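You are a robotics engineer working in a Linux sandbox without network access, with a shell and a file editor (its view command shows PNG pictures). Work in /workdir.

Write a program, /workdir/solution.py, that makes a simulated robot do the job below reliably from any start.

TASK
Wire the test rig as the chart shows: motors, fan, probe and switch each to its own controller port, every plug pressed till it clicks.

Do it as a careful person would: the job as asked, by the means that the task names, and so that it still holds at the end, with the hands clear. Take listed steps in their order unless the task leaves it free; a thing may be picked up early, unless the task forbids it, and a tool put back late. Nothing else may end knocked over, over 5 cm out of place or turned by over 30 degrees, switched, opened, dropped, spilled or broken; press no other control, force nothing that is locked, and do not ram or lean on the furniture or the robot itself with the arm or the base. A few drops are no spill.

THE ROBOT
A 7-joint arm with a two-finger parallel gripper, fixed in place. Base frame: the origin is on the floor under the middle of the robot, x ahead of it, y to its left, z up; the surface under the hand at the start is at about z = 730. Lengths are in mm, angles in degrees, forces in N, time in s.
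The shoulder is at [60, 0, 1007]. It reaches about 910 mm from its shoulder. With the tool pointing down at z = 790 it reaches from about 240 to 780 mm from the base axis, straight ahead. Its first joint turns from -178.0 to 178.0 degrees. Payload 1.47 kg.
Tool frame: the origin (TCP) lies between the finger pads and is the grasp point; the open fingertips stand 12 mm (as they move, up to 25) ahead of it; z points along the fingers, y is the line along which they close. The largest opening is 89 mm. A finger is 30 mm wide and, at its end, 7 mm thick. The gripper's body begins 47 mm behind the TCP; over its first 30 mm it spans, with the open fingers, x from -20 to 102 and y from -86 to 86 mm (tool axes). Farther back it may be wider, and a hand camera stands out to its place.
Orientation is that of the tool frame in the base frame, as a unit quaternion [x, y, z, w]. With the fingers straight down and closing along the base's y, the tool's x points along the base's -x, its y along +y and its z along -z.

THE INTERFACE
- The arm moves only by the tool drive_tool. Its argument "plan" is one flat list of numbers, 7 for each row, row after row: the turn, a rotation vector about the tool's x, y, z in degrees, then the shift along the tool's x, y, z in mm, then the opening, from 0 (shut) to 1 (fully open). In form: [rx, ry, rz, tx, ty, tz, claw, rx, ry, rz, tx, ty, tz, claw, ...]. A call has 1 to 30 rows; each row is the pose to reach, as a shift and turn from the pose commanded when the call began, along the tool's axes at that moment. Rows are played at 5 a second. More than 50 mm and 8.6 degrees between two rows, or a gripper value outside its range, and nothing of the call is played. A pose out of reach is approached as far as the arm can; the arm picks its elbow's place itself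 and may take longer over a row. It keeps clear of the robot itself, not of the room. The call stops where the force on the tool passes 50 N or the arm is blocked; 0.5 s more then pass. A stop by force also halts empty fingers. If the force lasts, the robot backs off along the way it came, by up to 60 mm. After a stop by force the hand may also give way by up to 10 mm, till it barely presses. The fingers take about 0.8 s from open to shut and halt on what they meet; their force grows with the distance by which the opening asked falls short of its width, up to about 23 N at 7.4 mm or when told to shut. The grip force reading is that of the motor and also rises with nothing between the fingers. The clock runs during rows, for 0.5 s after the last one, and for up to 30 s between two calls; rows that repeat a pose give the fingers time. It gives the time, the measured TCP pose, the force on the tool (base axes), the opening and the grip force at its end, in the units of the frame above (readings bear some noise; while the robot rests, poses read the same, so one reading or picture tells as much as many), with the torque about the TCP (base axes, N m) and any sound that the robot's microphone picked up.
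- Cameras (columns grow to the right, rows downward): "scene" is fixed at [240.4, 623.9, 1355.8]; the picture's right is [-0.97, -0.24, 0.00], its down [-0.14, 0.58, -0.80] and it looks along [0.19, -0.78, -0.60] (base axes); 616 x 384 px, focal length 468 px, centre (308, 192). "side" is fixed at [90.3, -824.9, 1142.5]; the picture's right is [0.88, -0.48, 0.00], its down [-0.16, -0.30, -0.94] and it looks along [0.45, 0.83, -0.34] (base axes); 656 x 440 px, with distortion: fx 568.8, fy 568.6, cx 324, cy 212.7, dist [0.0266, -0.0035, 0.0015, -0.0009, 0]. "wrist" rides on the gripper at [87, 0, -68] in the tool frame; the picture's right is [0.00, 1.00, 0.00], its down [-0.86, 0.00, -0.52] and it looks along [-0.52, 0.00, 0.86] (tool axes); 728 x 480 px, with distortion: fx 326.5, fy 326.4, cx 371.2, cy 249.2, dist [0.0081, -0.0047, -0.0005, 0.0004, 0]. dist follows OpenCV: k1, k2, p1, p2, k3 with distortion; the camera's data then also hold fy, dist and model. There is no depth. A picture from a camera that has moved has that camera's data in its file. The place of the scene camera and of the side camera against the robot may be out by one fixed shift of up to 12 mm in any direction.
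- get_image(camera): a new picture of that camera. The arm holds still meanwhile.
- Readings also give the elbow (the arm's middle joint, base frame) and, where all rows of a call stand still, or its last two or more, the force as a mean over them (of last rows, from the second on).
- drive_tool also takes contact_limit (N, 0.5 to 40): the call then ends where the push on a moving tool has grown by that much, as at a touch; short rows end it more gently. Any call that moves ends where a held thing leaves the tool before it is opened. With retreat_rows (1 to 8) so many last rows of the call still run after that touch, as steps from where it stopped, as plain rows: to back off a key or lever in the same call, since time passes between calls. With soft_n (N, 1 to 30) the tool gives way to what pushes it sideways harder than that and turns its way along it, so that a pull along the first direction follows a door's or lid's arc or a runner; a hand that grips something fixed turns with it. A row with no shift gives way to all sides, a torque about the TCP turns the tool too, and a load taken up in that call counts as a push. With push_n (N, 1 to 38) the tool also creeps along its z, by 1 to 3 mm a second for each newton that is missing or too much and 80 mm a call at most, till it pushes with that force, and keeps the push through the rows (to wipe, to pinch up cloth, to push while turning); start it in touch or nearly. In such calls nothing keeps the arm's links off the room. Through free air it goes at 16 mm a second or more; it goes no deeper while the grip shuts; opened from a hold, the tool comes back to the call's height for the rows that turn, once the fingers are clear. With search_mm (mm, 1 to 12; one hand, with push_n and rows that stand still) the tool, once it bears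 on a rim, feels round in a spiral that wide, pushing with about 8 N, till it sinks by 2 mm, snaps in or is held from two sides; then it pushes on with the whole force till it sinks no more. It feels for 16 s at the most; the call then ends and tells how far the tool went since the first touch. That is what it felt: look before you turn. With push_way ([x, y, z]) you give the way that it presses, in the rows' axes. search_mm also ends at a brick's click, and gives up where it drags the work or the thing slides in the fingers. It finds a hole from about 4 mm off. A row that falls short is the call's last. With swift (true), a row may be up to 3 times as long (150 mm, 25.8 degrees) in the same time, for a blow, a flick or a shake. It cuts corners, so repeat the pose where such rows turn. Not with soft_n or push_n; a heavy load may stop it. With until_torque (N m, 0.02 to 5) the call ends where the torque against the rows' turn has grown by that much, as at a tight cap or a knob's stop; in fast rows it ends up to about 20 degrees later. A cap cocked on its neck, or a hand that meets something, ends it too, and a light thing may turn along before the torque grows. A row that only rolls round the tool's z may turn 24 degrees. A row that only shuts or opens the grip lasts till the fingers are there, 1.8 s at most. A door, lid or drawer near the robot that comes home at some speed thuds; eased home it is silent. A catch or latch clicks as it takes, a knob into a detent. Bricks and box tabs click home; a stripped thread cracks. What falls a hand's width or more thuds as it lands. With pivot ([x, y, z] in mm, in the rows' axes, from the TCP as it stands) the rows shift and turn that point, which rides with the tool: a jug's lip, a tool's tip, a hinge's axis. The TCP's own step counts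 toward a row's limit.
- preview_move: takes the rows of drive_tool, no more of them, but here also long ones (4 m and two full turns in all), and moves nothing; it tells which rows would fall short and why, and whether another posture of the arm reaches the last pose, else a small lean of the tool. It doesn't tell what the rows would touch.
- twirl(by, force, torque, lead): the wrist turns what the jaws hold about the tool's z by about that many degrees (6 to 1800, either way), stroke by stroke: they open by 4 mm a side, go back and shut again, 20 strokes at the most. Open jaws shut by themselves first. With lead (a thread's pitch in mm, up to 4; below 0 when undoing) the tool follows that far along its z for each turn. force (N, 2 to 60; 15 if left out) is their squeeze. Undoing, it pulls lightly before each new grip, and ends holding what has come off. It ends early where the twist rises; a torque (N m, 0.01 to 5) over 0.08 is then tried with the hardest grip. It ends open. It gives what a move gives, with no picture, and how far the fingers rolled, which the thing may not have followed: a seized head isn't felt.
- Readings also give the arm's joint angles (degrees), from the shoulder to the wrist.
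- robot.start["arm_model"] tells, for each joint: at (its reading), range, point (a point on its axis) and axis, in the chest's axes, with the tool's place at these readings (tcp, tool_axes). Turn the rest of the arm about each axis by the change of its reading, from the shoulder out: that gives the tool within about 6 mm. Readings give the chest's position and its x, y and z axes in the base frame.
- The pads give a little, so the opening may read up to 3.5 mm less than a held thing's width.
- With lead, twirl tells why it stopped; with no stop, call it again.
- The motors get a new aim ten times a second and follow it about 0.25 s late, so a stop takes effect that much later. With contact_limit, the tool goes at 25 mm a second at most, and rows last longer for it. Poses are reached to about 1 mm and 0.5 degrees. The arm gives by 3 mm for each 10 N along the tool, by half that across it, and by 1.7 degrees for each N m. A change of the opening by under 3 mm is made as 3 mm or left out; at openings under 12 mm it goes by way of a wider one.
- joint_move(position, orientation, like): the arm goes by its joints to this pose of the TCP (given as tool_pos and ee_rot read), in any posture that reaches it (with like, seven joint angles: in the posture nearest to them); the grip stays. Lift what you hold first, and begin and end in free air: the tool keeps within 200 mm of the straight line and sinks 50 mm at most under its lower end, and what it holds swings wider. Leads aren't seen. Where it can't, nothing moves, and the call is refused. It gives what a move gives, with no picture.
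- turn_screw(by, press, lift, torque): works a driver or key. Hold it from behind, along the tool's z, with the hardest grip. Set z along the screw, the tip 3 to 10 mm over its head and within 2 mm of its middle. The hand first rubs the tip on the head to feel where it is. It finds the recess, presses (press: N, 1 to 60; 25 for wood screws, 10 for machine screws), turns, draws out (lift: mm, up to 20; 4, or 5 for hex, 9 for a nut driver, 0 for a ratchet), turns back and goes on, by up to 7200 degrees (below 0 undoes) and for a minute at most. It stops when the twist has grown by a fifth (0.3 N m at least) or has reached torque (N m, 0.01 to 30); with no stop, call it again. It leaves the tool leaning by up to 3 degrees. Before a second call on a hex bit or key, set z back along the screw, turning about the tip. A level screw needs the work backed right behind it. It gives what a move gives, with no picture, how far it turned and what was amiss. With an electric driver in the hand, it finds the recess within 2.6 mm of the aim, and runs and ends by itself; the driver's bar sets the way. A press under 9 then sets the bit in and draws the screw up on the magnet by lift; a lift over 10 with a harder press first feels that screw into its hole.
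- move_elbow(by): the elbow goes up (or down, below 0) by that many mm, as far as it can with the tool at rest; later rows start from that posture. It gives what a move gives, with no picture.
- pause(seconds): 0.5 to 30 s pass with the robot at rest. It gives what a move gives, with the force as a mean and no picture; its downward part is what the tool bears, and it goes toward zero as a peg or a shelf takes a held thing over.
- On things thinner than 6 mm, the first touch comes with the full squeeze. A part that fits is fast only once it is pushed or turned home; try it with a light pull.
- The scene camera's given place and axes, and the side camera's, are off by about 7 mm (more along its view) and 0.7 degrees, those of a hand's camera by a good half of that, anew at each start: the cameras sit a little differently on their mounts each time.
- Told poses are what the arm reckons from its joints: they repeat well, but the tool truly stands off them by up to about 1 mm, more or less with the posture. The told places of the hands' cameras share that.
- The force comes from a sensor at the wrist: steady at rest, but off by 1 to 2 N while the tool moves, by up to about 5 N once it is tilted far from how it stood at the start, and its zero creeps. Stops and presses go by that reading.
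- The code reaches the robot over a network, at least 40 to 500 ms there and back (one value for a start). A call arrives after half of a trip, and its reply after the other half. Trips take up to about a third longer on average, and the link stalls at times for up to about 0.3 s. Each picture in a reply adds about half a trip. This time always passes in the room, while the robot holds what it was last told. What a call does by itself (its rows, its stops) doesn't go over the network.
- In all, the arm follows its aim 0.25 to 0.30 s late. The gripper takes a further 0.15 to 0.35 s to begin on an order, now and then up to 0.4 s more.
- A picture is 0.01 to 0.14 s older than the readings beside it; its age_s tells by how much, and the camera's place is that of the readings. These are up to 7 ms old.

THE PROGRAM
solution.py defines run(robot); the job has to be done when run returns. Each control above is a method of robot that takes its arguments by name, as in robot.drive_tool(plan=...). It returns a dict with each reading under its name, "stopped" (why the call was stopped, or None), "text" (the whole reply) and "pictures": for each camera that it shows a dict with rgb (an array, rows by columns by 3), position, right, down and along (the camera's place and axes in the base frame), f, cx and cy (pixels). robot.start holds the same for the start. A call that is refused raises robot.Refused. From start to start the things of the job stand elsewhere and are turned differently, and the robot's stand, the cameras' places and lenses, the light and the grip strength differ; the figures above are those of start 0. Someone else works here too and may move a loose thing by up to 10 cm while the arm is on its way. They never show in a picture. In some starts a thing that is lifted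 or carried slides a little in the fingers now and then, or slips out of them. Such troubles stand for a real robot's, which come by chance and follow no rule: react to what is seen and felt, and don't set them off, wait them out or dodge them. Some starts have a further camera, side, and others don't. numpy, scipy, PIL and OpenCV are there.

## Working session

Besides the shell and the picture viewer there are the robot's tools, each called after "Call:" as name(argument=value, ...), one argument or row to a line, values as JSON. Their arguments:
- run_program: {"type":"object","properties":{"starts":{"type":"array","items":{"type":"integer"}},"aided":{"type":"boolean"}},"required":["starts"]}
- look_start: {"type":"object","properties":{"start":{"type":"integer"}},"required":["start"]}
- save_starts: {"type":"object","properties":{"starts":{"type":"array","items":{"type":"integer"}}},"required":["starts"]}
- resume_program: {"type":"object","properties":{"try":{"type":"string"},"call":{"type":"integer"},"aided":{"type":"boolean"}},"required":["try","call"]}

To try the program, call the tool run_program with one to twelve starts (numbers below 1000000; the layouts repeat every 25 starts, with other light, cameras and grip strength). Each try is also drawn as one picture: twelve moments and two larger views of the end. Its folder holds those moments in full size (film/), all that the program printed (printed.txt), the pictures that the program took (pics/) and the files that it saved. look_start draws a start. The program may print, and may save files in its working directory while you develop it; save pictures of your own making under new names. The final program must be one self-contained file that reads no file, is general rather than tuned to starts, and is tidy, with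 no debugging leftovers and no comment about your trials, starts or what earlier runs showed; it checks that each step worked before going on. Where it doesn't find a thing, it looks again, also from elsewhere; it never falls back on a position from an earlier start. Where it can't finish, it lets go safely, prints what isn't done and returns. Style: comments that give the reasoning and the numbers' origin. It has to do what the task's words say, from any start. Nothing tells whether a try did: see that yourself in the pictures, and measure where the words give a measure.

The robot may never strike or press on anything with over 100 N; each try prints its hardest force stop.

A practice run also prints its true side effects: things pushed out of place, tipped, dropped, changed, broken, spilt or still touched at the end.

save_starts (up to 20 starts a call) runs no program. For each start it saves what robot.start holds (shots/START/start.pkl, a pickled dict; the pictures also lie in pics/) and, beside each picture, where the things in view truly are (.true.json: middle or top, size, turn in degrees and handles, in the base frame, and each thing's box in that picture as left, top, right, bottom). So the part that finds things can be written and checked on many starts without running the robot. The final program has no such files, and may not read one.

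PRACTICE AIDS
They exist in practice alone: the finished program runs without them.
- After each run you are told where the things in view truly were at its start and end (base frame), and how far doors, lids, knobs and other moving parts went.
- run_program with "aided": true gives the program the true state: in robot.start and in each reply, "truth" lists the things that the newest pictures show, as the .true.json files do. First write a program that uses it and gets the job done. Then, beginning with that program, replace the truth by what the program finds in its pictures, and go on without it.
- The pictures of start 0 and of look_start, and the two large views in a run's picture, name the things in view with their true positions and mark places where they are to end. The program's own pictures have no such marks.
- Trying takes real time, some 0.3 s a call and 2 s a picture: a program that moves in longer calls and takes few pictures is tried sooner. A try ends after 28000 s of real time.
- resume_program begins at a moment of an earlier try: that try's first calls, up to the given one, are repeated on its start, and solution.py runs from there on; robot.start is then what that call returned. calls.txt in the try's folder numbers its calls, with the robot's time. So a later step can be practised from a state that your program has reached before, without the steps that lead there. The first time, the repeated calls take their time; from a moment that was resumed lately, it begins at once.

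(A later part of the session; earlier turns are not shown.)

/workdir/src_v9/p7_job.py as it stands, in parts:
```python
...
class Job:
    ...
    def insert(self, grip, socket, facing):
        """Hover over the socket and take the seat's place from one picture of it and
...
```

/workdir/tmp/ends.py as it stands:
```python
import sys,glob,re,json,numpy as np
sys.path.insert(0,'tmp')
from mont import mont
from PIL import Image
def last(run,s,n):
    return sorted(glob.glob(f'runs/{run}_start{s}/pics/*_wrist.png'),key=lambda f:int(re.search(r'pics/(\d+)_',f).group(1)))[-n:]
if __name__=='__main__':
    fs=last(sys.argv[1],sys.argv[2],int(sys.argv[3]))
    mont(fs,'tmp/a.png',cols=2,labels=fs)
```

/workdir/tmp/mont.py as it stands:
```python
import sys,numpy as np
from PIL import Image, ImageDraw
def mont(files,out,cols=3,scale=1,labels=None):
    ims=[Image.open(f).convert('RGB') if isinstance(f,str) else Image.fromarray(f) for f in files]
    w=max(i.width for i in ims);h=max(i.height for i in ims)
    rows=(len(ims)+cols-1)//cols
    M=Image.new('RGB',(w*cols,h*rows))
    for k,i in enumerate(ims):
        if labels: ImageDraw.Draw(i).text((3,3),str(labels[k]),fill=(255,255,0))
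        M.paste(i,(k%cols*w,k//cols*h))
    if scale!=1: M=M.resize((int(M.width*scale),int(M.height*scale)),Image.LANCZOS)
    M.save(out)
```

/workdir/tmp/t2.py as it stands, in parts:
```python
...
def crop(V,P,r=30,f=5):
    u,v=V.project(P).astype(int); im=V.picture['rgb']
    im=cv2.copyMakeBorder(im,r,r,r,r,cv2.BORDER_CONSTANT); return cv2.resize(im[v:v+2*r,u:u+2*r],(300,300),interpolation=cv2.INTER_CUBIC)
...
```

```bash
cd /workdir; for s in 0 5; do echo == $s; sed -n '/STATE/,$p' runs/035_start$s/log.txt | grep -v "^PIC\|^travel" | cut -c1-170; done
```

```text
== 0
STATE [498.6 -64.8 730. ] 0.011222373849613054 [ 1.3  1.8  3.3 -0.1 -0.2  0.4] [1. 1. 1.]
T seated (array([ 0.4, -0.2,  8. ]), 5, [763.0, 793.0]) ['snap']
   t146 [480.6 -81.  974.7] F [ 0.6  0.9 -0.7] op 0.0 q [  98   52 -122  144   68   60  120]  
   t147 [ 480.8  -81.1 1094.9] F [ 0.4  0.9 -0.4] op 0.0 q [  90   57 -133  129   61   80  124]  
   t150 [ 528.1 -122.   985.7] F [ 0.4  1.6 -1.6] op 0.0 q [ 63  -9 -89 120  30  60 103]  
   t152 [ 522.5  -80.9 1080.1] F [ 0.3 -0.4 -0.2] op 0.0 q [ 34  -2 -43 100  -1  82  81]  
   t153 [522.8 -81.1 960.3] F [ 0.4 -0.3  0.1] op 0.0 q [ 32   1 -42 117   1  62  79]  
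   t160 [523.4 -81.3 809.3] F [ 0.2 -0.3 -0.1] op 0.0 q [ 27  18 -37 128  16  39  68]  
   t162 [522.3 -80.9 810.6] F [-0.1 -0.5 -0.4] op 0.0 q [ 26  17 -37 128  17  39  68]  
   t163 [514.9 -80.5 810. ] F [ 0.6 -0.2  0. ] op 0.0 q [ 27  16 -37 129  15  39  69]  
   t165 [513.5 -81.  810. ] F [ 0.7 -0.2  0. ] op 0.0 q [ 27  16 -37 129  16  39  69]  
   t166 [512.2 -80.  810.1] F [ 0.4 -0.2 -0.1] op 0.0 q [ 28  16 -38 130  15  39  70]  
   t167 [511.7 -81.1 810.1] F [ 0.4 -0.2 -0.1] op 0.0 q [ 27  15 -37 130  16  38  68]  
   t168 [510.4 -81.  810.2] F [ 0.6 -0.2  0. ] op 0.0 q [ 27  15 -38 130  15  38  69]  
   t170 [510.3 -81.1 810.2] F [ 0.5 -0.2 -0.1] op 0.0 q [ 27  15 -38 130  15  38  69]  
   t171 [508.9 -80.7 809.8] F [ 1.5 -0.8  0. ] op 0.0 q [ 27  15 -38 131  15  38  69]  
T way 180 load 1.6 at 15 (array([-1.6, -0.2,  8. ]), 7, [763.0, 793.0]) ['snap']
   t173 [522.2 -80.5 809.5] F [ 0.  -0.1 -0.2] op 0.0 q [ 26  17 -37 128  16  39  68]  
T    free (array([-1.6, -0.2,  8. ]), 6, [763.0, 793.0]) ['snap']
   t175 [522.2 -80.5 809.5] F [ 0.  -0.1 -0.2] op 0.0 q [ 26  17 -37 128  16  39  68]  
   t177 [514.9 -81.1 809.9] F [ 0.4 -0.1 -0.1] op 0.0 q [ 27  16 -37 129  15  39  68]  
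   t178 [513.7 -80.5 810.3] F [ 0.4 -0.1 -0.1] op 0.0 q [ 27  16 -37 130  15  39  69]  
   t180 [512.7 -80.9 810.6] F [ 0.3  0.1 -0.2] op 0.0 q [ 27  16 -37 130  15  38  69]  
   t181 [511.6 -81.3 809.9] F [ 0.3 -0.3  0. ] op 0.0 q [ 27  16 -37 130  15  39  69]  
   t182 [510.1 -80.5 809.9] F [ 0.4 -0.2 -0.4] op 0.0 q [ 27  15 -37 130  15  38  69]  
   t183 [510.2 -80.5 809.9] F [ 0.4 -0.1 -0.3] op 0.0 q [ 27  15 -37 130  15  38  69]  
   t185 [508.7 -80.8 809.6] F [ 2.3  0.4 -0.7] op 0.0 q [ 28  15 -38 131  14  38  69]  
   t186 [507.6 -81.  809.8] F [ 2.8  0.4 -0.5] op 0.0 q [ 27  15 -38 131  15  38  69]  
   t187 [506.7 -80.9 810.6] F [ 2.7 -0.7 -1. ] op 0.0 q [ 27  14 -38 131  14  38  69]  
   t188 [505.8 -80.9 810.3] F [ 3.3 -0.3 -0.5] op 0.0 q [ 27  14 -38 131  14  38  69]  
T way 180 load 3.3 at 18 (array([-2.6, -0.2,  8. ]), 12, [763.0, 794.0]) ['snap']
   t191 [522.  -81.  809.4] F [-0.2 -0.1  0. ] op 0.0 q [ 26  18 -36 128  16  40  69]  
T    free (array([-1.6, -0.2,  9. ]), 7, [763.0, 794.0]) ['snap']
   t193 [522.1 -81.  810.7] F [-0.1 -0.1 -0.3] op 0.0 q [ 26  17 -36 128  16  40  68]  
   t195 [515.2 -80.4 809.4] F [ 0.2 -0.1  0.1] op 0.0 q [ 27  16 -37 130  16  38  68]  
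   t196 [513.7 -80.8 810.3] F [ 0.  -0.3 -0.2] op 0.0 q [ 27  16 -37 130  15  39  69]  
   t197 [512.4 -81.  810.3] F [ 0.3  0.  -0.1] op 0.0 q [ 27  16 -37 130  15  39  69]  
   t198 [511.  -80.6 809.1] F [ 0.5 -0.2 -0.1] op 0.0 q [ 27  15 -37 130  15  38  69]  
   t200 [510.7 -80.8 810.2] F [ 0.1  0.1 -0.4] op 0.0 q [ 27  15 -37 130  14  38  70]  
   t201 [509.9 -80.8 810.2] F [ 0.6 -0.5 -0.3] op 0.0 q [ 27  15 -37 130  15  39  69]  
   t202 [509.  -80.8 810.2] F [ 1.2  0.  -0.1] op 0.0 q [ 27  15 -38 131  14  38  70]  
   t204 [507.6 -80.7 809.9] F [ 0.9 -0.3 -0.1] op 0.0 q [ 27  15 -37 131  15  38  69]  
   t205 [506.9 -81.1 809.7] F [ 1.9  0.  -0.4] op 0.0 q [ 27  14 -37 132  14  37  69]  
   t206 [506.  -80.9 809.9] F [ 3.3 -1.5 -0.8] op 0.0 q [ 28  14 -38 132  14  38  70]  
   t207 [504.7 -80.9 810.2] F [ 3.7 -0.9 -0.9] op 0.0 q [ 27  14 -37 132  14  38  69]  
   t209 [503.9 -80.8 810.3] F [ 4.2 -1.3 -1.1] op 0.0 q [ 27  14 -38 132  14  38  69]  
   t210 [503.2 -80.7 810.4] F [ 4.5 -1.2 -0.1] op 0.0 q [ 27  14 -38 132  14  38  69]  
T way 180 load 4.6 at 21 (array([-3.6, -0.2,  9. ]), 17, [763.0, 794.0]) ['snap']
   t213 [520.2 -80.4 809.2] F [-0.1  0.  -0.2] op 0.0 q [ 26  17 -36 128  16  40  69]  
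T    free (array([-2.6, -0.2,  9. ]), 7, [764.0, 794.0]) ['snap']
   t215 [523.  -81.2 810.3] F [-0.1  0.   0. ] op 0.0 q [ 26  17 -36 127  16  40  69]  
   t216 [514.4 -80.9 810.1] F [ 0.3  0.  -0.3] op 0.0 q [ 26  16 -37 130  16  38  68]  
   t218 [513.9 -81.  809.9] F [ 0.4 -0.2 -0.2] op 0.0 q [ 26  16 -37 130  15  38  69]  
   t219 [512.4 -80.3 809.9] F [ 0.5  0.1 -0.3] op 0.0 q [ 27  16 -37 130  14  38  70]  
   t220 [511.3 -81.4 809.8] F [ 0.6 -0.2  0.1] op 0.0 q [ 26  15 -37 130  15  38  69]  
   t221 [511.4 -80.5 810.2] F [ 0.3 -0.3 -0.1] op 0.0 q [ 27  16 -37 130  15  39  69]  
   t223 [509.2 -80.3 809.9] F [1.  0.  0.1] op 0.0 q [ 27  15 -37 131  14  38  70]  
   t224 [508.2 -81.  809.8] F [ 0.9 -0.3 -0.2] op 0.0 q [ 27  15 -37 131  14  39  69]  
   t225 [508.3 -81.  809.8] F [ 1.3 -0.3 -0.5] op 0.0 q [ 27  15 -37 131  15  38  69]  
   t226 [506.7 -80.5 809.9] F [ 2.5 -0.2 -0.7] op 0.0 q [ 27  15 -37 131  14  38  69]  
   t228 [505.1 -81.  810.9] F [ 2.2 -0.2 -0.6] op 0.0 q [ 27  14 -38 132  13  38  70]  
   t229 [505.1 -81.  810.1] F [ 1.6 -0.3  0.8] op 0.0 q [ 27  14 -37 131  14  38  69]  
   t230 [504.1 -80.9 809.9] F [ 2.6 -0.6  0.9] op 0.0 q [ 27  14 -37 132  14  38  69]  
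   t232 [503.2 -80.7 810.4] F [ 3.5 -1.4 -0.5] op 0.0 q [ 27  14 -37 132  14  38  70]  
   t233 [502.4 -80.8 810.4] F [ 5.  -1.8  0. ] op 0.0 q [ 27  14 -38 132  13  37  70]  
   t234 [501.4 -81.1 810.3] F [ 6.5 -1.2  1.2] op 0.0 q [ 27  13 -38 133  13  37  70]  
T way 180 load 6.6 at 23 (array([-4.6, -0.2,  9. ]), 21, [763.0, 794.0]) ['snap']
   t237 [519.2 -80.  808.3] F [ 0.3 -0.3  0.1] op 0.0 q [ 26  17 -36 128  16  40  68]  
T    free (array([ 0.4, -0.2,  9. ]), 4, [764.0, 794.0]) ['snap']
   t239 [522.9 -81.3 809.8] F [ 0.1 -0.2 -0.3] op 0.0 q [ 26  18 -36 127  16  40  69]  
   t241 [514.8 -80.9 809.9] F [ 0.6 -0.2 -0.1] op 0.0 q [ 26  16 -36 130  15  38  69]  
   t242 [513.9 -80.2 809.8] F [ 1.1 -0.3 -0.3] op 0.0 q [ 26  16 -36 130  15  39  70]  
   t243 [512.  -80.7 810. ] F [ 0.6 -0.3 -0.2] op 0.0 q [ 26  15 -36 130  15  38  69]  
   t244 [512.2 -80.8 810. ] F [ 0.5 -0.1 -0.3] op 0.0 q [ 26  16 -37 130  14  39  70]  
   t246 [509.8 -81.6 809.9] F [ 0.8  0.1 -0.2] op 0.0 q [ 26  15 -37 131  14  38  69]  
   t247 [509.6 -80.4 810.2] F [ 0.7 -0.4 -0.5] op 0.0 q [ 27  15 -37 130  14  38  70]  
   t248 [508.7 -81.  810.1] F [ 1.  -0.3 -0.3] op 0.0 q [ 26  15 -37 131  15  38  69]  
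   t250 [508.1 -80.9 809.8] F [ 1.4  0.  -0.3] op 0.0 q [ 27  15 -37 131  14  38  70]  
   t251 [506.8 -80.3 810.1] F [ 2.  -0.9 -0.3] op 0.0 q [ 27  14 -37 132  14  37  70]  
   t252 [505.2 -81.2 809.9] F [ 2.9 -1.  -0.6] op 0.0 q [ 26  14 -37 131  14  38  69]  
   t253 [505.1 -81.3 809.9] F [ 2.9 -1.1 -0.5] op 0.0 q [ 26  14 -37 131  14  38  69]  
   t255 [503.6 -80.5 811.1] F [ 3.7 -1.6 -0.7] op 0.0 q [ 27  14 -37 132  13  37  70]  
   t256 [503.2 -80.9 811.1] F [ 4.1 -1.4  0. ] op 0.0 q [ 27  14 -37 132  13  38  70]  
   t257 [502.8 -81.  811. ] F [ 4.7 -1.2  3.3] op 0.0 q [ 27  13 -37 132  13  37  70]  
   t258 [501.7 -80.8 811.3] F [ 5.6 -2.2  5.5] op 0.0 q [ 27  13 -37 133  13  37  70]  
   t260 [501.6 -80.6 811.9] F [ 6.1 -1.6  8.4] op 0.0 q [ 27  13 -37 132  13  38  70]  
   t261 [500.4 -80.8 812. ] F [ 8.3 -0.2 11. ] op 0.0 q [ 27  13 -37 133  13  38  70]  
T way 180 load 8.2 at 25 (array([-4.6, -0.2,  9. ]), 19, [763.0, 794.0]) ['snap']
   t264 [515.9 -80.5 808.2] F [-4.  -1.2 14.4] op 0.0 q [ 26  17 -36 128  15  40  69]  
T    free (array([ 0.4, -0.2,  8. ]), 7, [763.0, 793.0]) ['snap']
   t266 [521.7 -80.7 803.7] F [ 0.3 -0.2 -0.4] op 0.0 q [ 25  18 -35 128  16  38  68]  
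   t268 [514.9 -80.8 810.2] F [ 0.5 -0.2 -0.3] op 0.0 q [ 26  16 -36 129  15  39  69]  
   t269 [513.6 -81.  810. ] F [ 0.4 -0.2 -0.2] op 0.0 q [ 26  16 -36 130  15  38  69]  
   t270 [512.6 -80.1 809.7] F [ 0.7 -0.3 -0.2] op 0.0 q [ 26  16 -36 130  14  39  70]  
   t272 [511.7 -81.2 809.8] F [ 0.6 -0.3 -0.4] op 0.0 q [ 26  15 -36 130  15  38  69]  
   t273 [510.5 -80.5 809.6] F [ 0.8 -0.3 -0.2] op 0.0 q [ 26  15 -36 130  15  38  69]  
   t274 [509.6 -80.5 810.6] F [ 0.7  0.  -0.2] op 0.0 q [ 26  15 -36 131  14  38  70]  
   t275 [508.6 -81.4 810.2] F [ 1.3  0.4 -0.1] op 0.0 q [ 26  15 -36 130  14  39  70]  
   t277 [507.5 -81.1 810.4] F [ 1.7 -1.1 -0.2] op 0.0 q [ 26  14 -36 131  14  38  70]  
   t278 [506.9 -81.  809.6] F [ 2.3 -0.8  0.9] op 0.0 q [ 26  15 -36 131  14  38  69]  
   t279 [506.4 -80.9 810.1] F [ 3.3 -1.5 -0.1] op 0.0 q [ 26  14 -36 132  14  38  70]  
   t281 [504.8 -81.2 809.9] F [ 4.4 -1.1  0.2] op 0.0 q [ 26  14 -37 132  14  38  70]  
   t282 [504.1 -80.3 810.7] F [ 5.1 -1.7  0.2] op 0.0 q [ 26  14 -37 132  14  38  70]  
   t283 [503.7 -80.4 811. ] F [ 6.1 -0.8  1.4] op 0.0 q [ 26  13 -37 132  14  37  70]  
   t284 [503.1 -80.7 811.9] F [ 6.8 -0.4  3.5] op 0.0 q [ 27  13 -37 132  13  38  70]  
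   t286 [502.  -80.5 811.8] F [7.8 0.4 7.4] op 0.0 q [ 26  13 -37 132  13  38  70]  
   t287 [501.5 -80.5 812. ] F [10.3 -0.3 10. ] op 0.0 q [ 27  13 -37 133  12  37  71]  
   t288 [500.7 -81.  812. ] F [12.3  1.1 12.4] op 0.0 q [ 26  13 -37 133  13  38  70]  
T way 180 load 12.0 at 25 (array([-3.6, -0.2,  9. ]), 18, [763.0, 794.0]) ['snap']
   t291 [513.3 -81.5 808. ] F [-5.2  0.7 17.8] op 0.0 q [ 28  17 -38 128  16  41  68]  
T    free (array([-0.6, -0.2,  8. ]), 3, [763.0, 792.0]) ['snap']
   t293 [521.3 -80.5 802. ] F [ 0.3  0.  -0.3] op 0.0 q [ 27  18 -37 128  18  38  67]  
   t295 [515.3 -80.8 809.6] F [ 0.5  0.  -0.2] op 0.0 q [ 28  17 -38 129  16  39  69]  
   t296 [513.4 -81.2 810.6] F [ 0.6 -0.1 -0.4] op 0.0 q [ 28  16 -38 130  16  39  68]  
   t298 [513.2 -80.3 809.5] F [ 0.6 -0.3  0. ] op 0.0 q [ 28  16 -38 130  16  39  68]  
   t299 [510.8 -80.7 809.8] F [0.5 0.1 0. ] op 0.0 q [ 28  16 -38 130  15  38  68]  
   t300 [510.8 -80.9 810.3] F [ 0.3 -0.1 -0.1] op 0.0 q [ 28  16 -39 130  15  39  69]  
   t301 [509.9 -80.9 810.2] F [ 1.   0.1 -0.3] op 0.0 q [ 28  15 -39 130  15  39  69]  
   t303 [508.6 -80.6 810.1] F [ 1.  -0.4 -0.5] op 0.0 q [ 28  15 -38 131  16  38  68]  
   t304 [508.  -80.9 810.1] F [ 1.7  0.1 -0.5] op 0.0 q [ 28  15 -39 131  15  38  68]  
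   t305 [506.4 -81.1 809.9] F [ 1.8 -0.4 -0.2] op 0.0 q [ 29  15 -39 131  15  38  69]  
   t306 [506.  -80.7 809.9] F [ 2.7 -1.  -0.4] op 0.0 q [ 29  15 -39 131  15  38  69]  
   t308 [504.9 -81.  810.1] F [ 3.8 -1.  -0.8] op 0.0 q [ 28  14 -39 132  15  38  69]  
   t309 [503.6 -81.2 810.2] F [ 4.7 -0.9 -1.3] op 0.0 q [ 29  14 -39 132  14  38  69]  
   t310 [503.3 -81.3 810. ] F [ 4.8 -1.2 -0.4] op 0.0 q [ 29  14 -39 132  14  38  69]  
   t312 [501.6 -80.  811.5] F [ 3.6 -1.4  2.5] op 0.0 q [ 29  14 -39 132  14  38  70]  
   t313 [501.3 -80.1 811.6] F [3.8 0.7 4.6] op 0.0 q [ 29  14 -39 132  14  38  69]  
   t314 [501.3 -80.1 811.4] F [3.8 1.5 8.8] op 0.0 q [ 29  14 -39 132  14  38  69]  
   t315 [500.5 -80.2 812. ] F [6.8 2.1 9. ] op 0.0 q [ 29  13 -39 133  14  37  69]  
   t317 [499.7 -80.2 812.1] F [ 8.7  2.9 12.5] op 0.0 q [ 29  13 -39 133  13  38  70]  
   t318 [498.1 -80.9 812.1] F [ 9.6  4.4 15.7] op 0.0 q [ 29  13 -39 133  14  38  69]  
   t319 [496.5 -80.7 812.2] F [ 9.6  3.5 19.8] op 0.0 q [ 29  13 -40 133  13  38  70]  
   t320 [496.1 -80.8 812.1] F [10.   3.8 23. ] op 0.0 q [ 29  12 -40 134  13  38  70]  
   t322 [495.3 -80.9 812.3] F [10.7  4.8 26.3] op 0.0 q [ 29  12 -40 134  13  37  70]  
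   t323 [477.8 -82.8 802.8] F [-1.8 -0.3  3.4] op 0.0 q [ 30  12 -40 135  12  38  71] pop stopped in row 2: the force on the tool passed its
   t324 [492.5 -81.6 808.6] F [0.2 0.  0. ] op 0.0 q [ 29  12 -39 134  13  37  69]  
   t326 [490.5 -80.3 810.5] F [ 0.2  0.  -0.4] op 0.0 q [ 29  12 -40 135  13  37  70]  
   t327 [489.6 -80.5 810.4] F [ 0.2 -0.1 -0.3] op 0.0 q [ 30  11 -40 135  12  36  71]  
   t328 [488.3 -81.  809.8] F [ 0.3  0.2 -0.1] op 0.0 q [ 29  12 -40 135  12  37  70]  
   t330 [487.1 -81.4 809.6] F [ 0.5  0.2 -0.2] op 0.0 q [ 29  11 -40 136  12  36  70]  
   t331 [487.2 -80.3 810.7] F [ 0.3 -0.2 -0.3] op 0.0 q [ 30  11 -40 135  12  37  71]  
   t332 [485.8 -80.7 809.5] F [ 0.3  0.1 -0.3] op 0.0 q [ 30  11 -40 136  12  36  70]  
   t333 [484.5 -81.  810.5] F [ 0.5 -0.2 -0.1] op 0.0 q [ 30  11 -40 136  11  37  71]  
   t335 [483.4 -81.3 809.4] F [ 0.2  0.  -0.1] op 0.0 q [ 30  10 -40 136  12  36  71]  
T way 180 load -0.1 at 39 None ['snap', 'pop']
   t338 [523.  -80.1 810.2] F [ 0.  -0.3 -0.2] op 0.0 q [ 27  18 -37 127  16  40  68]  
T    free None ['snap', 'pop']
   t347 [522.1 -80.5 979.7] F [ 0.5 -0.1 -0.2] op 0.0 q [ 30   0 -40 115   0  66  80]  
== 5
STATE [598.1  86.  730. ] -0.009202282848506224 [ 1.  -1.1  4.5 -0.4 -0.1 -0. ] [1. 1. 1.]
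T seated (array([-0.1, -0. ,  8. ]), 2, [763.0, 792.0]) ['snap']
   t119 [578.6  72.3 975.5] F [-0.3  0.4 -0.1] op 0.0 q [ 104   37 -102  129   54   41  152]  
   t121 [ 578.4   72.5 1195.6] F [-0.3  0.1 -0.6] op 0.0 q [  88   50 -122   96   57   85  153]  
   t125 [ 598.5   93.5 1179.6] F [ 0.2 -0.1 -0.4] op 0.0 q [  6  23   6  50  -3 106  11]  
   t126 [598.3  94.3 960.6] F [ 0.1  0.  -0.4] op 0.0 q [ 5 15  6 99 -2 66 11]  
   t133 [597.4  94.4 809. ] F [ 0.  -0.2 -0.2] op 0.0 q [  5  26   5 110  -3  44  12]  
   t135 [598.1  93.6 810.1] F [ 0.1 -0.1 -0.2] op 0.0 q [  5  26   5 110  -3  44  12]  
   t136 [598.2  86.5 810.5] F [ 0.2  0.2 -0.5] op 0.0 q [  5  26   5 110  -3  44  12]  
   t137 [598.1  84.8 810.3] F [ 0.   0.1 -0.3] op 0.0 q [  4  26   5 110  -3  44  11]  
   t138 [598.   83.7 809.2] F [ 0.1  0.4 -0.3] op 0.0 q [  4  26   5 110  -3  44  11]  
   t139 [597.9  83.5 810.2] F [ 0.2  0.2 -0.5] op 0.0 q [  5  26   5 110  -3  44  11]  
   t140 [597.6  82.4 810.4] F [-0.1  1.4 -0.2] op 0.0 q [  4  26   5 110  -3  44  11]  
   t142 [598.6  81.6 809.8] F [-1.6  2.3  0.7] op 0.0 q [  4  26   5 110  -3  44  10]  
T way 270 load 2.4 at 14 (array([-0.1, -1. ,  8. ]), 3, [763.0, 793.0]) ['snap']
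   t143 [597.9  92.5 810. ] F [ 0.1 -0.4 -0.1] op 0.0 q [  5  26   5 110  -3  44  12]  
T    free (array([-0.1, -1. ,  8. ]), 3, [763.0, 793.0]) ['snap']
   t145 [598.   94.5 810.3] F [ 0.2 -0.2 -0.1] op 0.0 q [  6  26   5 110  -3  44  12]  
   t146 [598.2  85.7 809.4] F [ 0.1  0.  -0.2] op 0.0 q [  5  26   5 110  -3  44  11]  
   t147 [598.1  84.9 810.4] F [ 0.1  0.2 -0.4] op 0.0 q [  5  26   5 110  -3  44  11]  
   t148 [598.   84.4 809.7] F [-0.1  0.  -0.1] op 0.0 q [  4  26   5 110  -2  44  10]  
   t150 [598.1  82.6 810.6] F [ 0.1  0.2 -0.4] op 0.0 q [  4  26   5 110  -3  44  11]  
   t151 [598.1  82.7 809.7] F [ 0.1  0.  -0.2] op 0.0 q [  4  26   5 110  -3  44  11]  
   t152 [597.9  81.4 809.8] F [ 0.   1.7 -0.4] op 0.0 q [  4  26   5 110  -3  44  11]  
   t153 [598.2  80.4 809.8] F [-1.2  2.5  0.6] op 0.0 q [  4  26   5 111  -3  44  10]  
   t154 [598.   79.8 810.8] F [-1.5  3.6  1.2] op 0.0 q [  4  26   5 110  -3  44  10]  
< truncated lines 178-281 >
...[ -60   40   66  130  -94   32 -104]  
   press [ 0.7 -0.3] depth 4.4 push 7.4 []
   t277 [577.9  70.1 800.9] F [ 0.6 -4.5 10.3] op 13.9 q [ -60   40   66  130  -95   32 -103]  
   press [0.4 0.1] depth 4.6 push 10.1 []
   t278 [577.7  69.9 800.8] F [-0.6 -4.9 12.7] op 13.9 q [ -60   40   66  130  -95   32 -103]  
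   press [ 0.2 -0.1] depth 4.7 push 12.5 []
   t279 [577.4  69.9 800.5] F [-1.4 -5.2 14.9] op 13.9 q [ -60   41   66  130  -94   31 -104]  
   press [-0.1 -0.1] depth 5.0 push 14.7 []
   t280 [577.1  69.7 799.8] F [-2.2 -5.4 18.1] op 13.9 q [ -60   40   66  131  -96   31 -103]  
   press [-0.4 -0.3] depth 5.7 push 17.9 []
   t281 [577.4  69.8 798.8] F [-2.2 -5.8 17.9] op 13.9 q [ -60   40   66  130  -95   32 -103]  
   press [-0.1 -0.2] depth 6.7 push 17.7 []
   t282 [577.8  69.7 797.8] F [-3.3 -7.2 19.2] op 13.9 q [ -59   41   65  130  -96   32 -103]  
   press [ 0.3 -0.3] depth 7.7 push 19.0 []
   t284 [578.   69.4 797.3] F [-1.7 -7.2 20.8] op 13.9 q [ -60   41   65  130  -95   31 -104]  
   press [ 0.5 -0.6] depth 8.2 push 20.6 []
T pressed (array([-0.1, -1. ,  8. ]), 1, [763.0, 792.0]) ['snap']
   t285 [578.   69.4 797.4] F [ 1.3 -5.5 12.5] op 13.9 q [ -60   41   65  130  -94   31 -104]  
   t287 [578.   69.3 797.4] F [-0.5 -0.3 -0.1] op 24.1 q [ -60   41   65  130  -94   31 -104]  
   t295 [577.9  71.4 973.2] F [-0.3 -0.1 -0.4] op 24.1 q [ -85   36  102  128  -59   46 -131]  
T released (array([-0.1, -1. ,  8. ]), 1, [763.0, 792.0]) ['snap']
   t297 [577.9  71.6 973.1] F [-0.3 -0.3 -0.3] op 0.0 q [ -85   36  102  128  -59   46 -131]  
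   t299 [ 578.2   72.  1192.9] F [-0.2 -0.1 -0.5] op 0.0 q [ -75   42  120   96  -53   83 -140]  
   t305 [ 622.2   69.8 1180. ] F [ 0.  -0.7 -0.5] op 0.0 q [ 12  34 -13  34   8 113  94]  
   t307 [622.3  69.8 960.6] F [ 0.1 -0.5 -0.3] op 0.0 q [ 18  19 -13  94   5  67  94]  
   t314 [621.1  69.4 809.3] F [ 0.3 -0.6 -0.4] op 0.0 q [ 18  30 -12 105   8  46  92]  
   t315 [622.   70.5 810.6] F [ 0.2 -0.5 -0.2] op 0.0 q [ 18  30 -12 104   8  47  92]  
   t316 [614.   69.8 809.3] F [ 0.8 -0.6 -0.3] op 0.0 q [ 18  29 -12 106   8  46  92]  
   t317 [613.1  70.7 810.1] F [ 0.7 -0.7 -0.5] op 0.0 q [ 18  28 -12 107   8  46  92]  
   t318 [612.2  69.4 810.2] F [ 0.5 -0.6 -0.2] op 0.0 q [ 18  28 -12 107   8  46  92]  
   t320 [611.4  69.7 810.2] F [ 1.2 -0.7 -0.3] op 0.0 q [ 18  28 -12 107   8  46  92]  
   t321 [610.5  70.1 809.9] F [ 2.3 -1.1  0.5] op 0.0 q [ 18  28 -12 107   8  45  92]  
T way 180 load 2.1 at 13 (array([-1.1, -1. ,  8. ]), 3, [763.0, 792.0]) ['snap']
   t323 [621.7  70.5 810. ] F [ 0.2 -0.5 -0.3] op 0.0 q [ 18  30 -12 104   8  47  92]  
T    free (array([-1.1, -1. ,  8. ]), 3, [763.0, 793.0]) ['snap']
   t324 [621.7  70.5 810. ] F [ 0.3 -0.5 -0.3] op 0.0 q [ 18  30 -12 104   8  47  92]  
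   t325 [614.4  69.8 809.8] F [ 0.3 -0.7 -0.4] op 0.0 q [ 18  29 -12 106   8  46  92]  
   t326 [613.1  69.7 809.9] F [ 0.5 -0.7 -0.2] op 0.0 q [ 18  28 -12 106   8  46  92]  
   t328 [612.   69.7 810.1] F [ 0.6 -0.8 -0.3] op 0.0 q [ 18  28 -12 107   8  45  92]  
   t329 [611.   69.9 810. ] F [ 0.5 -0.7 -0.5] op 0.0 q [ 18  28 -12 107   8  46  92]  
   t330 [610.1  70.2 810.3] F [ 1.8 -1.8 -0.6] op 0.0 q [ 18  28 -12 107   8  46  92]  
   t331 [609.6  70.  810.4] F [ 1.9 -1.2 -0.5] op 0.0 q [ 18  28 -12 108   8  46  92]  
   t332 [608.  70. 810.] F [ 2.4 -0.9  1.1] op 0.0 q [ 18  28 -12 108   8  45  92]  
   t333 [607.5  70.  809.9] F [ 2.6 -1.   1.8] op 0.0 q [ 18  28 -12 108   8  45  92]  
   t334 [606.1  69.9 810. ] F [ 2.7 -0.9  0.9] op 0.0 q [ 18  27 -12 108   8  45  92]  
   t335 [604.9  69.9 810.2] F [ 3.6 -0.8  0.8] op 0.0 q [ 18  27 -12 109   8  45  92]  
T way 180 load 3.3 at 18 (array([-3.1, -1. ,  8. ]), 13, [763.0, 794.0]) ['snap']
   t337 [620.7  70.4 809.3] F [ 0.1 -0.8 -0.6] op 0.0 q [ 18  30 -12 105   8  46  92]  
T    free (array([-0.1, -0. ,  8. ]), 2, [764.0, 793.0]) ['snap']
   t339 [622.5  69.5 809.8] F [ 0.  -0.6 -0.5] op 0.0 q [ 18  30 -12 104   8  47  92]  
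   t340 [614.3  70.7 809.8] F [ 0.3 -0.7 -0.3] op 0.0 q [ 18  29 -12 106   8  46  92]  
   t341 [612.8  69.7 810.2] F [ 0.2 -0.6 -0.5] op 0.0 q [ 18  28 -12 107   8  46  92]  
   t342 [612.   69.5 810.3] F [ 0.5 -0.7 -0.4] op 0.0 q [ 18  28 -12 107   8  46  92]  
   t343 [611.1  70.4 809.7] F [ 0.5 -0.5 -0.5] op 0.0 q [ 18  28 -12 107   8  46  92]  
   t344 [610.3  70.5 809.8] F [ 1.  -0.5 -0.7] op 0.0 q [ 18  28 -12 107   8  46  92]  
   t346 [609.2  69.7 810.7] F [ 0.7 -0.6 -0.7] op 0.0 q [ 18  28 -12 108   8  46  92]  
   t347 [608.5  69.7 810. ] F [ 1.3 -0.7  0. ] op 0.0 q [ 18  28 -12 108   8  45  92]  
   t348 [606.3  69.4 810.4] F [ 2.4 -1.4 -0.2] op 0.0 q [ 18  27 -12 108   8  45  92]  
   t349 [606.3  70.8 809.7] F [ 2.3 -2.1  0.3] op 0.0 q [ 18  27 -12 108   8  45  92]  
   t350 [605.5  70.3 809.9] F [ 3.2 -1.2 -0.2] op 0.0 q [ 18  27 -12 109   8  45  92]  
   t351 [604.7  69.9 810. ] F [ 4.5 -0.2 -0.8] op 0.0 q [ 18  27 -12 109   8  45  92]  
   t352 [603.8  70.3 810.9] F [ 5.4 -0.9  0.7] op 0.0 q [ 18  27 -12 109   8  45  92]  
T way 180 load 5.4 at 20 (array([-3.1, -1. ,  8. ]), 14, [763.0, 794.0]) ['snap']
   t354 [620.   69.3 808.6] F [ 0.2 -0.4 -0.6] op 0.0 q [ 18  30 -12 105   8  47  92]  
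T    free (array([-2.1, -1. ,  9. ]), 8, [764.0, 794.0]) ['snap']
   t356 [621.9  70.2 809.4] F [ 0.4 -0.2 -0.4] op 0.0 q [ 18  30 -12 104   8  47  92]  
   t357 [614.3  69.8 810.7] F [ 0.2 -0.3 -0.5] op 0.0 q [ 18  28 -12 106   8  46  92]  
   t358 [612.9  70.9 810.4] F [ 0.2 -0.7 -0.4] op 0.0 q [ 18  28 -12 107   8  46  92]  
   t359 [612.1  69.5 809.4] F [ 0.3 -0.6 -0.5] op 0.0 q [ 18  28 -12 107   8  45  92]  
   t360 [611.2  69.6 809.5] F [ 0.3 -0.7 -0.7] op 0.0 q [ 18  28 -12 107   8  46  92]  
   t361 [609.7  70.5 810.7] F [ 0.5 -0.6 -1. ] op 0.0 q [ 18  28 -12 108   8  45  92]  
   t362 [609.   69.7 810. ] F [ 1.1 -0.3 -0.1] op 0.0 q [ 18  28 -12 108   8  45  92]  
   t363 [608.3  69.9 810. ] F [ 1.3 -0.5 -0.5] op 0.0 q [ 18  28 -12 108   8  46  92]  
   t364 [606.7  70.2 810.1] F [ 1.8 -0.7 -0.6] op 0.0 q [ 18  28 -12 108   7  46  92]  
   t366 [606.4  70.  809.9] F [ 1.7 -0.3 -0.6] op 0.0 q [ 18  27 -12 109   8  45  92]  
   t367 [605.7  69.9 810. ] F [ 2.4 -0.4 -0.9] op 0.0 q [ 18  27 -12 108   8  45  92]  
   t368 [604.6  69.8 810.1] F [ 3.4 -0.4 -0.8] op 0.0 q [ 18  27 -12 109   8  45  92]  
   t369 [603.1  69.9 810.1] F [ 4.8 -1.2 -0.4] op 0.0 q [ 18  27 -12 109   8  45  92]  
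   t370 [602.5  69.8 810.7] F [ 5.4 -0.3 -1.2] op 0.0 q [ 18  26 -12 110   8  45  92]  
   t371 [602.2  69.8 810.8] F [ 5.5 -1.5  0.4] op 0.0 q [ 18  26 -12 110   8  45  92]  
   t372 [600.9  70.2 811. ] F [ 6.8 -1.3  0.9] op 0.0 q [ 19  26 -12 110   7  44  93]  
T way 180 load 6.4 at 23 (array([-5.1, -1. ,  9. ]), 21, [763.0, 794.0]) ['snap']
   t374 [618.4  70.4 806.8] F [ 0.4 -0.7 -0.3] op 0.0 q [ 18  30 -12 105   8  47  92]  
T    free (array([ 0.9, -0. ,  9. ]), 3, [764.0, 794.0]) ['snap']
   t376 [621.8  70.7 810.5] F [ 0.3 -0.6 -0.6] op 0.0 q [ 18  30 -12 104   8  47  92]  
   t377 [614.4  69.4 809.7] F [ 0.7 -0.5 -0.5] op 0.0 q [ 18  29 -12 106   8  46  92]  
   t378 [612.5  70.5 809.7] F [ 0.9 -0.9 -0.6] op 0.0 q [ 18  28 -12 107   7  46  92]  
   t379 [612.5  69.6 810.5] F [ 0.3 -0.5 -0.6] op 0.0 q [ 18  28 -12 107   8  46  92]  
   t380 [610.4  69.4 809.9] F [ 0.8 -0.5 -0.1] op 0.0 q [ 18  28 -12 107   8  46  92]  
   t381 [610.8  70.6 809.8] F [ 0.8 -0.9 -0.2] op 0.0 q [ 18  28 -12 107   7  46  92]  
   t382 [608.8  70.6 810. ] F [ 1.4 -0.6 -0.5] op 0.0 q [ 18  28 -12 108   8  45  92]  
   t383 [608.   69.7 809.8] F [ 1.5 -0.1 -0.5] op 0.0 q [ 18  28 -12 108   8  45  92]  
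   t384 [607.3  69.7 809.8] F [ 1.6 -0.2 -0.6] op 0.0 q [ 19  27 -12 108   7  45  92]  
   t386 [605.8  69.6 810.6] F [ 2.4 -1.5 -0.8] op 0.0 q [ 18  27 -12 108   8  46  92]  
   t387 [605.3  70.5 809.9] F [ 2.7 -1.5  0.5] op 0.0 q [ 18  27 -12 109   8  44  92]  
   t388 [604.6  70.2 810.2] F [ 3.2 -1.6 -0.4] op 0.0 q [ 18  27 -12 109   8  45  92]  
   t389 [603.7  70.2 811.1] F [ 3.9 -1.1  1.1] op 0.0 q [ 18  27 -12 109   8  45  92]  
   t390 [603.3  70.1 811.4] F [ 5.1 -0.3  2.1] op 0.0 q [ 18  26 -12 110   8  45  92]  
   t391 [602.3  69.9 812.1] F [ 5.5 -0.7  4.5] op 0.0 q [ 18  26 -12 109   8  45  92]  
   t392 [601.2  70.3 812.3] F [ 7.3 -0.5  6.5] op 0.0 q [ 19  26 -12 110   8  44  92]  
   t393 [600.2  70.3 812.4] F [ 7.8 -0.8  9. ] op 0.0 q [ 18  26 -12 110   8  45  92]  
   t394 [599.7  70.4 812.4] F [ 9.1 -0.6 12.7] op 0.0 q [ 19  26 -12 111   8  44  92]  
T way 180 load 8.8 at 25 (array([-4.1, -1. ,  9. ]), 20, [763.0, 794.0]) ['snap']
   t396 [615.3  69.8 808.1] F [-4.5 -1.3 17.2] op 0.0 q [ 18  30 -12 104   8  48  92]  
T    free (array([ 0.9, -1. ,  8. ]), 7, [763.0, 793.0]) ['snap']
   t398 [620.7  68.9 799.3] F [ 0.3 -0.4 -0.2] op 0.0 q [ 18  31 -12 105   8  45  92]  
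   t400 [613.8  70.6 809.8] F [ 0.4 -0.7 -0.5] op 0.0 q [ 18  28 -12 107   8  46  92]  
   t401 [613.1  69.3 810.8] F [ 0.5 -0.5 -0.4] op 0.0 q [ 18  28 -12 106   8  46  92]  
   t402 [611.8  70.4 809.8] F [ 0.4 -0.6 -0.1] op 0.0 q [ 18  28 -12 107   8  45  92]  
   t403 [611.4  69.5 809.9] F [ 0.7 -0.4 -0.4] op 0.0 q [ 18  28 -12 107   8  46  92]  
   t404 [610.2  70.3 809.8] F [ 0.4 -0.7 -0.3] op 0.0 q [ 18  28 -12 108   8  45  92]  
   t405 [609.4  70.4 809.6] F [ 0.9 -0.8 -0.6] op 0.0 q [ 18  28 -12 108   8  45  92]  
   t406 [607.6  69.7 810.7] F [ 1.1 -0.4 -0.3] op 0.0 q [ 18  28 -12 108   8  46  92]  
   t407 [607.4  69.9 809.7] F [ 1.5 -1.  -0.4] op 0.0 q [ 19  27 -12 108   7  45  92]  
   t408 [606.6  70.  809.8] F [ 2.8 -1.1 -0.9] op 0.0 q [ 18  27 -12 108   8  45  92]  
   t410 [605.1  69.8 810.1] F [ 3.7 -1.1 -0.5] op 0.0 q [ 18  27 -12 109   8  44  92]  
   t411 [604.1  69.9 810.2] F [ 4.  -0.8 -1. ] op 0.0 q [ 18  27 -12 109   8  45  92]  
   t412 [603.4  70.  810.4] F [ 4.4 -0.6 -0.8] op 0.0 q [ 19  27 -12 109   7  45  93]  
   t413 [602.6  69.8 810.5] F [ 5.3 -0.8 -0.7] op 0.0 q [ 18  26 -12 110   8  44  92]  
   t414 [602.1  69.8 810.6] F [ 5.5 -1.2 -0.7] op 0.0 q [ 18  26 -12 110   8  44  92]  
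   t415 [600.5  69.8 810.8] F [ 6.9 -0.8 -0.2] op 0.0 q [ 19  26 -12 110   7  45  93]  
   t416 [599.7  70.  811. ] F [ 7.7 -1.7  0.7] op 0.0 q [ 19  26 -12 110   7  44  92]  
   t417 [599.1  70.1 810.8] F [ 8.3 -2.3  1.7] op 0.0 q [ 18  26 -12 110   8  44  92]  
   t418 [597.5  70.3 811. ] F [ 9.1 -1.8  3. ] op 0.0 q [ 19  26 -12 111   7  44  92]  
   t419 [590.7  70.3 804.9] F [ 0.3 -0.5 -0.2] op 0.0 q [ 19  26 -12 111   8  45  92] pop 
   t420 [594.4  69.8 810. ] F [ 0.2 -0.7 -0.5] op 0.0 q [ 19  25 -12 111   8  44  92]  
   t421 [594.5  69.8 810.1] F [ 0.2 -0.7 -0.4] op 0.0 q [ 19  25 -12 111   8  44  92]  
   t422 [593.   70.5 810. ] F [ 0.3 -0.7 -0.6] op 0.0 q [ 19  25 -12 112   7  44  93]  
   t423 [592.2  70.3 810.1] F [ 0.3 -0.7 -0.5] op 0.0 q [ 19  25 -12 112   7  44  93]  
   t424 [591.1  69.5 810. ] F [ 0.2 -0.6 -0.6] op 0.0 q [ 19  25 -12 113   8  43  92]  
   t426 [590.2  70.4 810. ] F [ 0.4 -0.6 -0.4] op 0.0 q [ 19  24 -12 113   8  43  92]  
   t427 [589.3  69.3 810.2] F [ 0.4 -0.8 -0.4] op 0.0 q [ 19  24 -12 113   8  43  92]  
   t428 [587.3  70.5 810. ] F [ 0.2 -0.7 -0.5] op 0.0 q [ 19  24 -12 113   8  44  92]  
   t429 [587.4  70.4 810. ] F [ 0.2 -0.6 -0.6] op 0.0 q [ 19  24 -12 113   8  44  92]  
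   t430 [586.5  69.6 810.3] F [ 0.2 -0.8 -0.6] op 0.0 q [ 19  24 -12 114   7  43  92]  
   t431 [584.3  69.8 809.2] F [ 0.3 -0.6 -0.5] op 0.0 q [ 19  24 -12 114   7  43  92]  
   t432 [584.5  69.7 810.1] F [ 0.4 -0.7 -0.5] op 0.0 q [ 19  24 -12 114   7  43  92]  
   t433 [583.   70.9 810.1] F [ 0.3 -0.8 -0.4] op 0.0 q [ 20  24 -13 114   7  44  93]  
T way 180 load 0.0 at 39 None ['snap', 'pop']
   t436 [622.1  69.2 809.9] F [ 0.  -1.1 -0.6] op 0.0 q [ 18  30 -12 104   8  46  92]  
T    free (array([ -6.1, -17. ,  13. ]), 4, [768.0, 797.0]) ['snap', 'pop']
   t444 [621.9  68.9 980.2] F [ 0.1 -0.9 -0.6] op 0.0 q [ 19  18 -14  92   5  70  94]  
   t445 [622.   69.  980.3] F [ 0.2 -0.8 -0.5] op 0.0 q [ 19  19 -14  92   5  70  94]  
   t448 [ 526.2  116.  1024.7] F [ 0.  -1.3 -0.8] op 0.0 q [-28 -10  52 120 -26  60 -21]  
   t452 [ 577.4   70.1 1169.2] F [-0.2 -0.5 -0.3] op 0.0 q [ -78   43  120  102  -56   80 -137]  
   t453 [577.8  69.7 948.1] F [-0.1 -0.2 -0.2] op 0.0 q [ -83   36   98  130  -66   44 -126]  
   t455 [577.7  69.7 948.1] F [-0.2 -0.3 -0.4] op 24.1 q [ -83   36   98  130  -66   44 -126]  
   t460 [577.3  70.8 843.6] F [-0.2 -0.5  0.1] op 24.1 q [ -67   36   75  132  -84   32 -111]  
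   t463 [577.8  70.  801.8] F [-0.4 -0.5 -0.1] op 24.1 q [ -60   40   66  131  -95   31 -103]  
re-grip at [ 0.3 -0.   3.3] None
   t465 [577.7  70.1 801.8] F [-0.3 -0.2 -0.2] op 0.0 q [ -60   40   66  131  -95   31 -103]  
opening 0.0
T gripped None ['snap', 'pop']
   t466 [577.9  69.9 801. ] F [-0.1 -0.4 -0.2] op 0.0 q [ -60   40   66  130  -94   32 -104]  
   press [ 0.4 -0.1] depth 4.5 push 0.0 []
   t467 [577.8  70.  798.8] F [-0.2 -0.4 -0.2] op 0.0 q [ -60   41   66  130  -95   32 -104]  
   press [ 0.3 -0. ] depth 6.7 push 0.0 []
   t468 [576.7  70.  797.5] F [-0.2 -0.4 -0.2] op 0.0 q [ -60   41   66  130  -95   31 -103]  
   press [-0.8 -0. ] depth 8.0 push 0.0 []
   t470 [577.6  70.6 796.5] F [-0.6  0.5  2. ] op 0.0 q [ -59   41   65  130  -96   32 -103]  
   press [0.1 0.6] depth 9.0 push 2.2 []
   t471 [577.6  70.6 796.5] F [-0.8  0.8  4.6] op 0.0 q [ -59   41   65  130  -96   32 -103]  
   press [0.1 0.6] depth 9.0 push 4.8 []
   t472 [577.4  70.5 796.5] F [-2.   0.   8.9] op 0.0 q [ -59   41   65  130  -97   31 -101]  
   press [-0.1  0.5] depth 9.0 push 9.1 []
   t473 [577.7  70.5 796.4] F [-2.9 -0.4 10.7] op 0.0 q [ -59   41   65  130  -96   31 -103]  
   press [0.2 0.5] depth 9.1 push 10.9 []
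   t474 [577.8  70.6 796.4] F [-2.4  0.6 13.5] op 0.0 q [ -59   41   65  130  -95   32 -103]  
   press [0.3 0.6] depth 9.1 push 13.7 []
   t475 [577.8  70.6 796.4] F [-2.9  0.  16.2] op 0.0 q [ -59   41   65  130  -96   31 -103]  
   press [0.3 0.6] depth 9.1 push 16.4 []
   t476 [577.8  70.5 796.4] F [-2.9  0.8 17.8] op 0.0 q [ -59   41   65  130  -95   31 -103]  
   press [0.3 0.5] depth 9.1 push 18.0 []
   t477 [577.7  70.6 796.4] F [-4.9 -0.1 22.3] op 0.0 q [ -60   41   66  130  -96   32 -103]  
   press [0.2 0.6] depth 9.1 push 22.5 []
T pressed None ['snap', 'pop']
   t479 [577.7  70.6 796.4] F [-1.5  1.5 13.4] op 0.0 q [ -60   41   66  130  -96   32 -103]  
   t480 [577.7  70.6 796.4] F [-0.8  1.9 11.4] op 0.0 q [ -60   41   66  130  -96   32 -103]  
T pull 11.6 hand -2.1 None ['snap', 'pop']
   t481 [577.7  70.6 796.4] F [-0.8  2.  11.2] op 0.0 q [ -60   41   66  130  -96   32 -103]  
T back 11.4 hand -2.1 None ['snap', 'pop']
   t484 [577.9  70.8 797.3] F [0.1 0.9 1.9] op 23.5 q [ -60   41   66  130  -96   32 -103]  
   t492 [576.8  67.8 972.2] F [-0.1 -0.5 -0.5] op 24.1 q [ -86   36  103  129  -62   46 -129]  
T released None ['snap', 'pop']
```

```bash
cd /workdir && grep "^T \|re-grip\|^opening" runs/035_start5/log.txt | head -22 | cut -c1-130
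```

```text
T seated (array([-0.1, -0. ,  8. ]), 2, [763.0, 792.0]) ['snap']
T way 270 load 2.4 at 14 (array([-0.1, -1. ,  8. ]), 3, [763.0, 793.0]) ['snap']
T    free (array([-0.1, -1. ,  8. ]), 3, [763.0, 793.0]) ['snap']
T way 270 load 3.8 at 16 (array([-0.1, -2. ,  8. ]), 6, [763.0, 793.0]) ['snap']
T    free (array([-0.1, -2. ,  8. ]), 5, [763.0, 793.0]) ['snap']
T way 270 load 4.9 at 17 (array([-0.1, -2. ,  8. ]), 8, [763.0, 794.0]) ['snap']
T    free (array([-0.1, -1. ,  8. ]), 2, [763.0, 793.0]) ['snap']
T way 270 load 6.8 at 19 (array([-0.1, -3. ,  8. ]), 9, [763.0, 794.0]) ['snap']
T    free (array([ 0.9, -0. ,  8. ]), 3, [763.0, 793.0]) ['snap']
T way 270 load 8.4 at 19 (array([-0.1, -2. ,  8. ]), 8, [763.0, 794.0]) ['snap']
T    free (array([-0.1, -1. ,  8. ]), 1, [763.0, 792.0]) ['snap']
T way 270 load 12.2 at 21 (array([-0.1, -3. ,  9. ]), 11, [763.0, 794.0]) ['snap']
T    free (array([-0.1, -1. ,  8. ]), 1, [763.0, 792.0]) ['snap']
T way 270 load 17.8 at 26 (array([-0.1, -5. ,  9. ]), 17, [763.0, 795.0]) ['snap']
T    free (array([-0.1, -1. ,  8. ]), 1, [763.0, 792.0]) ['snap']
re-grip at [ 0.7 -0.5  2.9] None
opening 13.9
T gripped (array([ 0.9, -1. ,  9. ]), 3, [764.0, 793.0]) ['snap']
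T pressed (array([-0.1, -1. ,  8. ]), 1, [763.0, 792.0]) ['snap']
T released (array([-0.1, -1. ,  8. ]), 1, [763.0, 792.0]) ['snap']
T way 180 load 2.1 at 13 (array([-1.1, -1. ,  8. ]), 3, [763.0, 792.0]) ['snap']
T    free (array([-1.1, -1. ,  8. ]), 3, [763.0, 793.0]) ['snap']
```

```bash
cd /workdir && cat > tmp/finals.py <<'E'
import sys,json,numpy as np
sys.path.insert(0,'tmp')
from mont import mont
from ends import last
from PIL import Image
run=sys.argv[1]; out=[];lab=[]
for s in sys.argv[2:]:
    f=last(run,s,5)[1]
    im=Image.open(f).convert('RGB').crop((0,70,370,330)).resize((518,364),Image.LANCZOS)
    out.append(np.array(im));lab.append(s)
mont(out,'tmp/a.png',cols=3,labels=lab)
E
python tmp/finals.py 034 103 105 108 110 111 112 114 116 118 119 120 122
```

```text
(no output)
```

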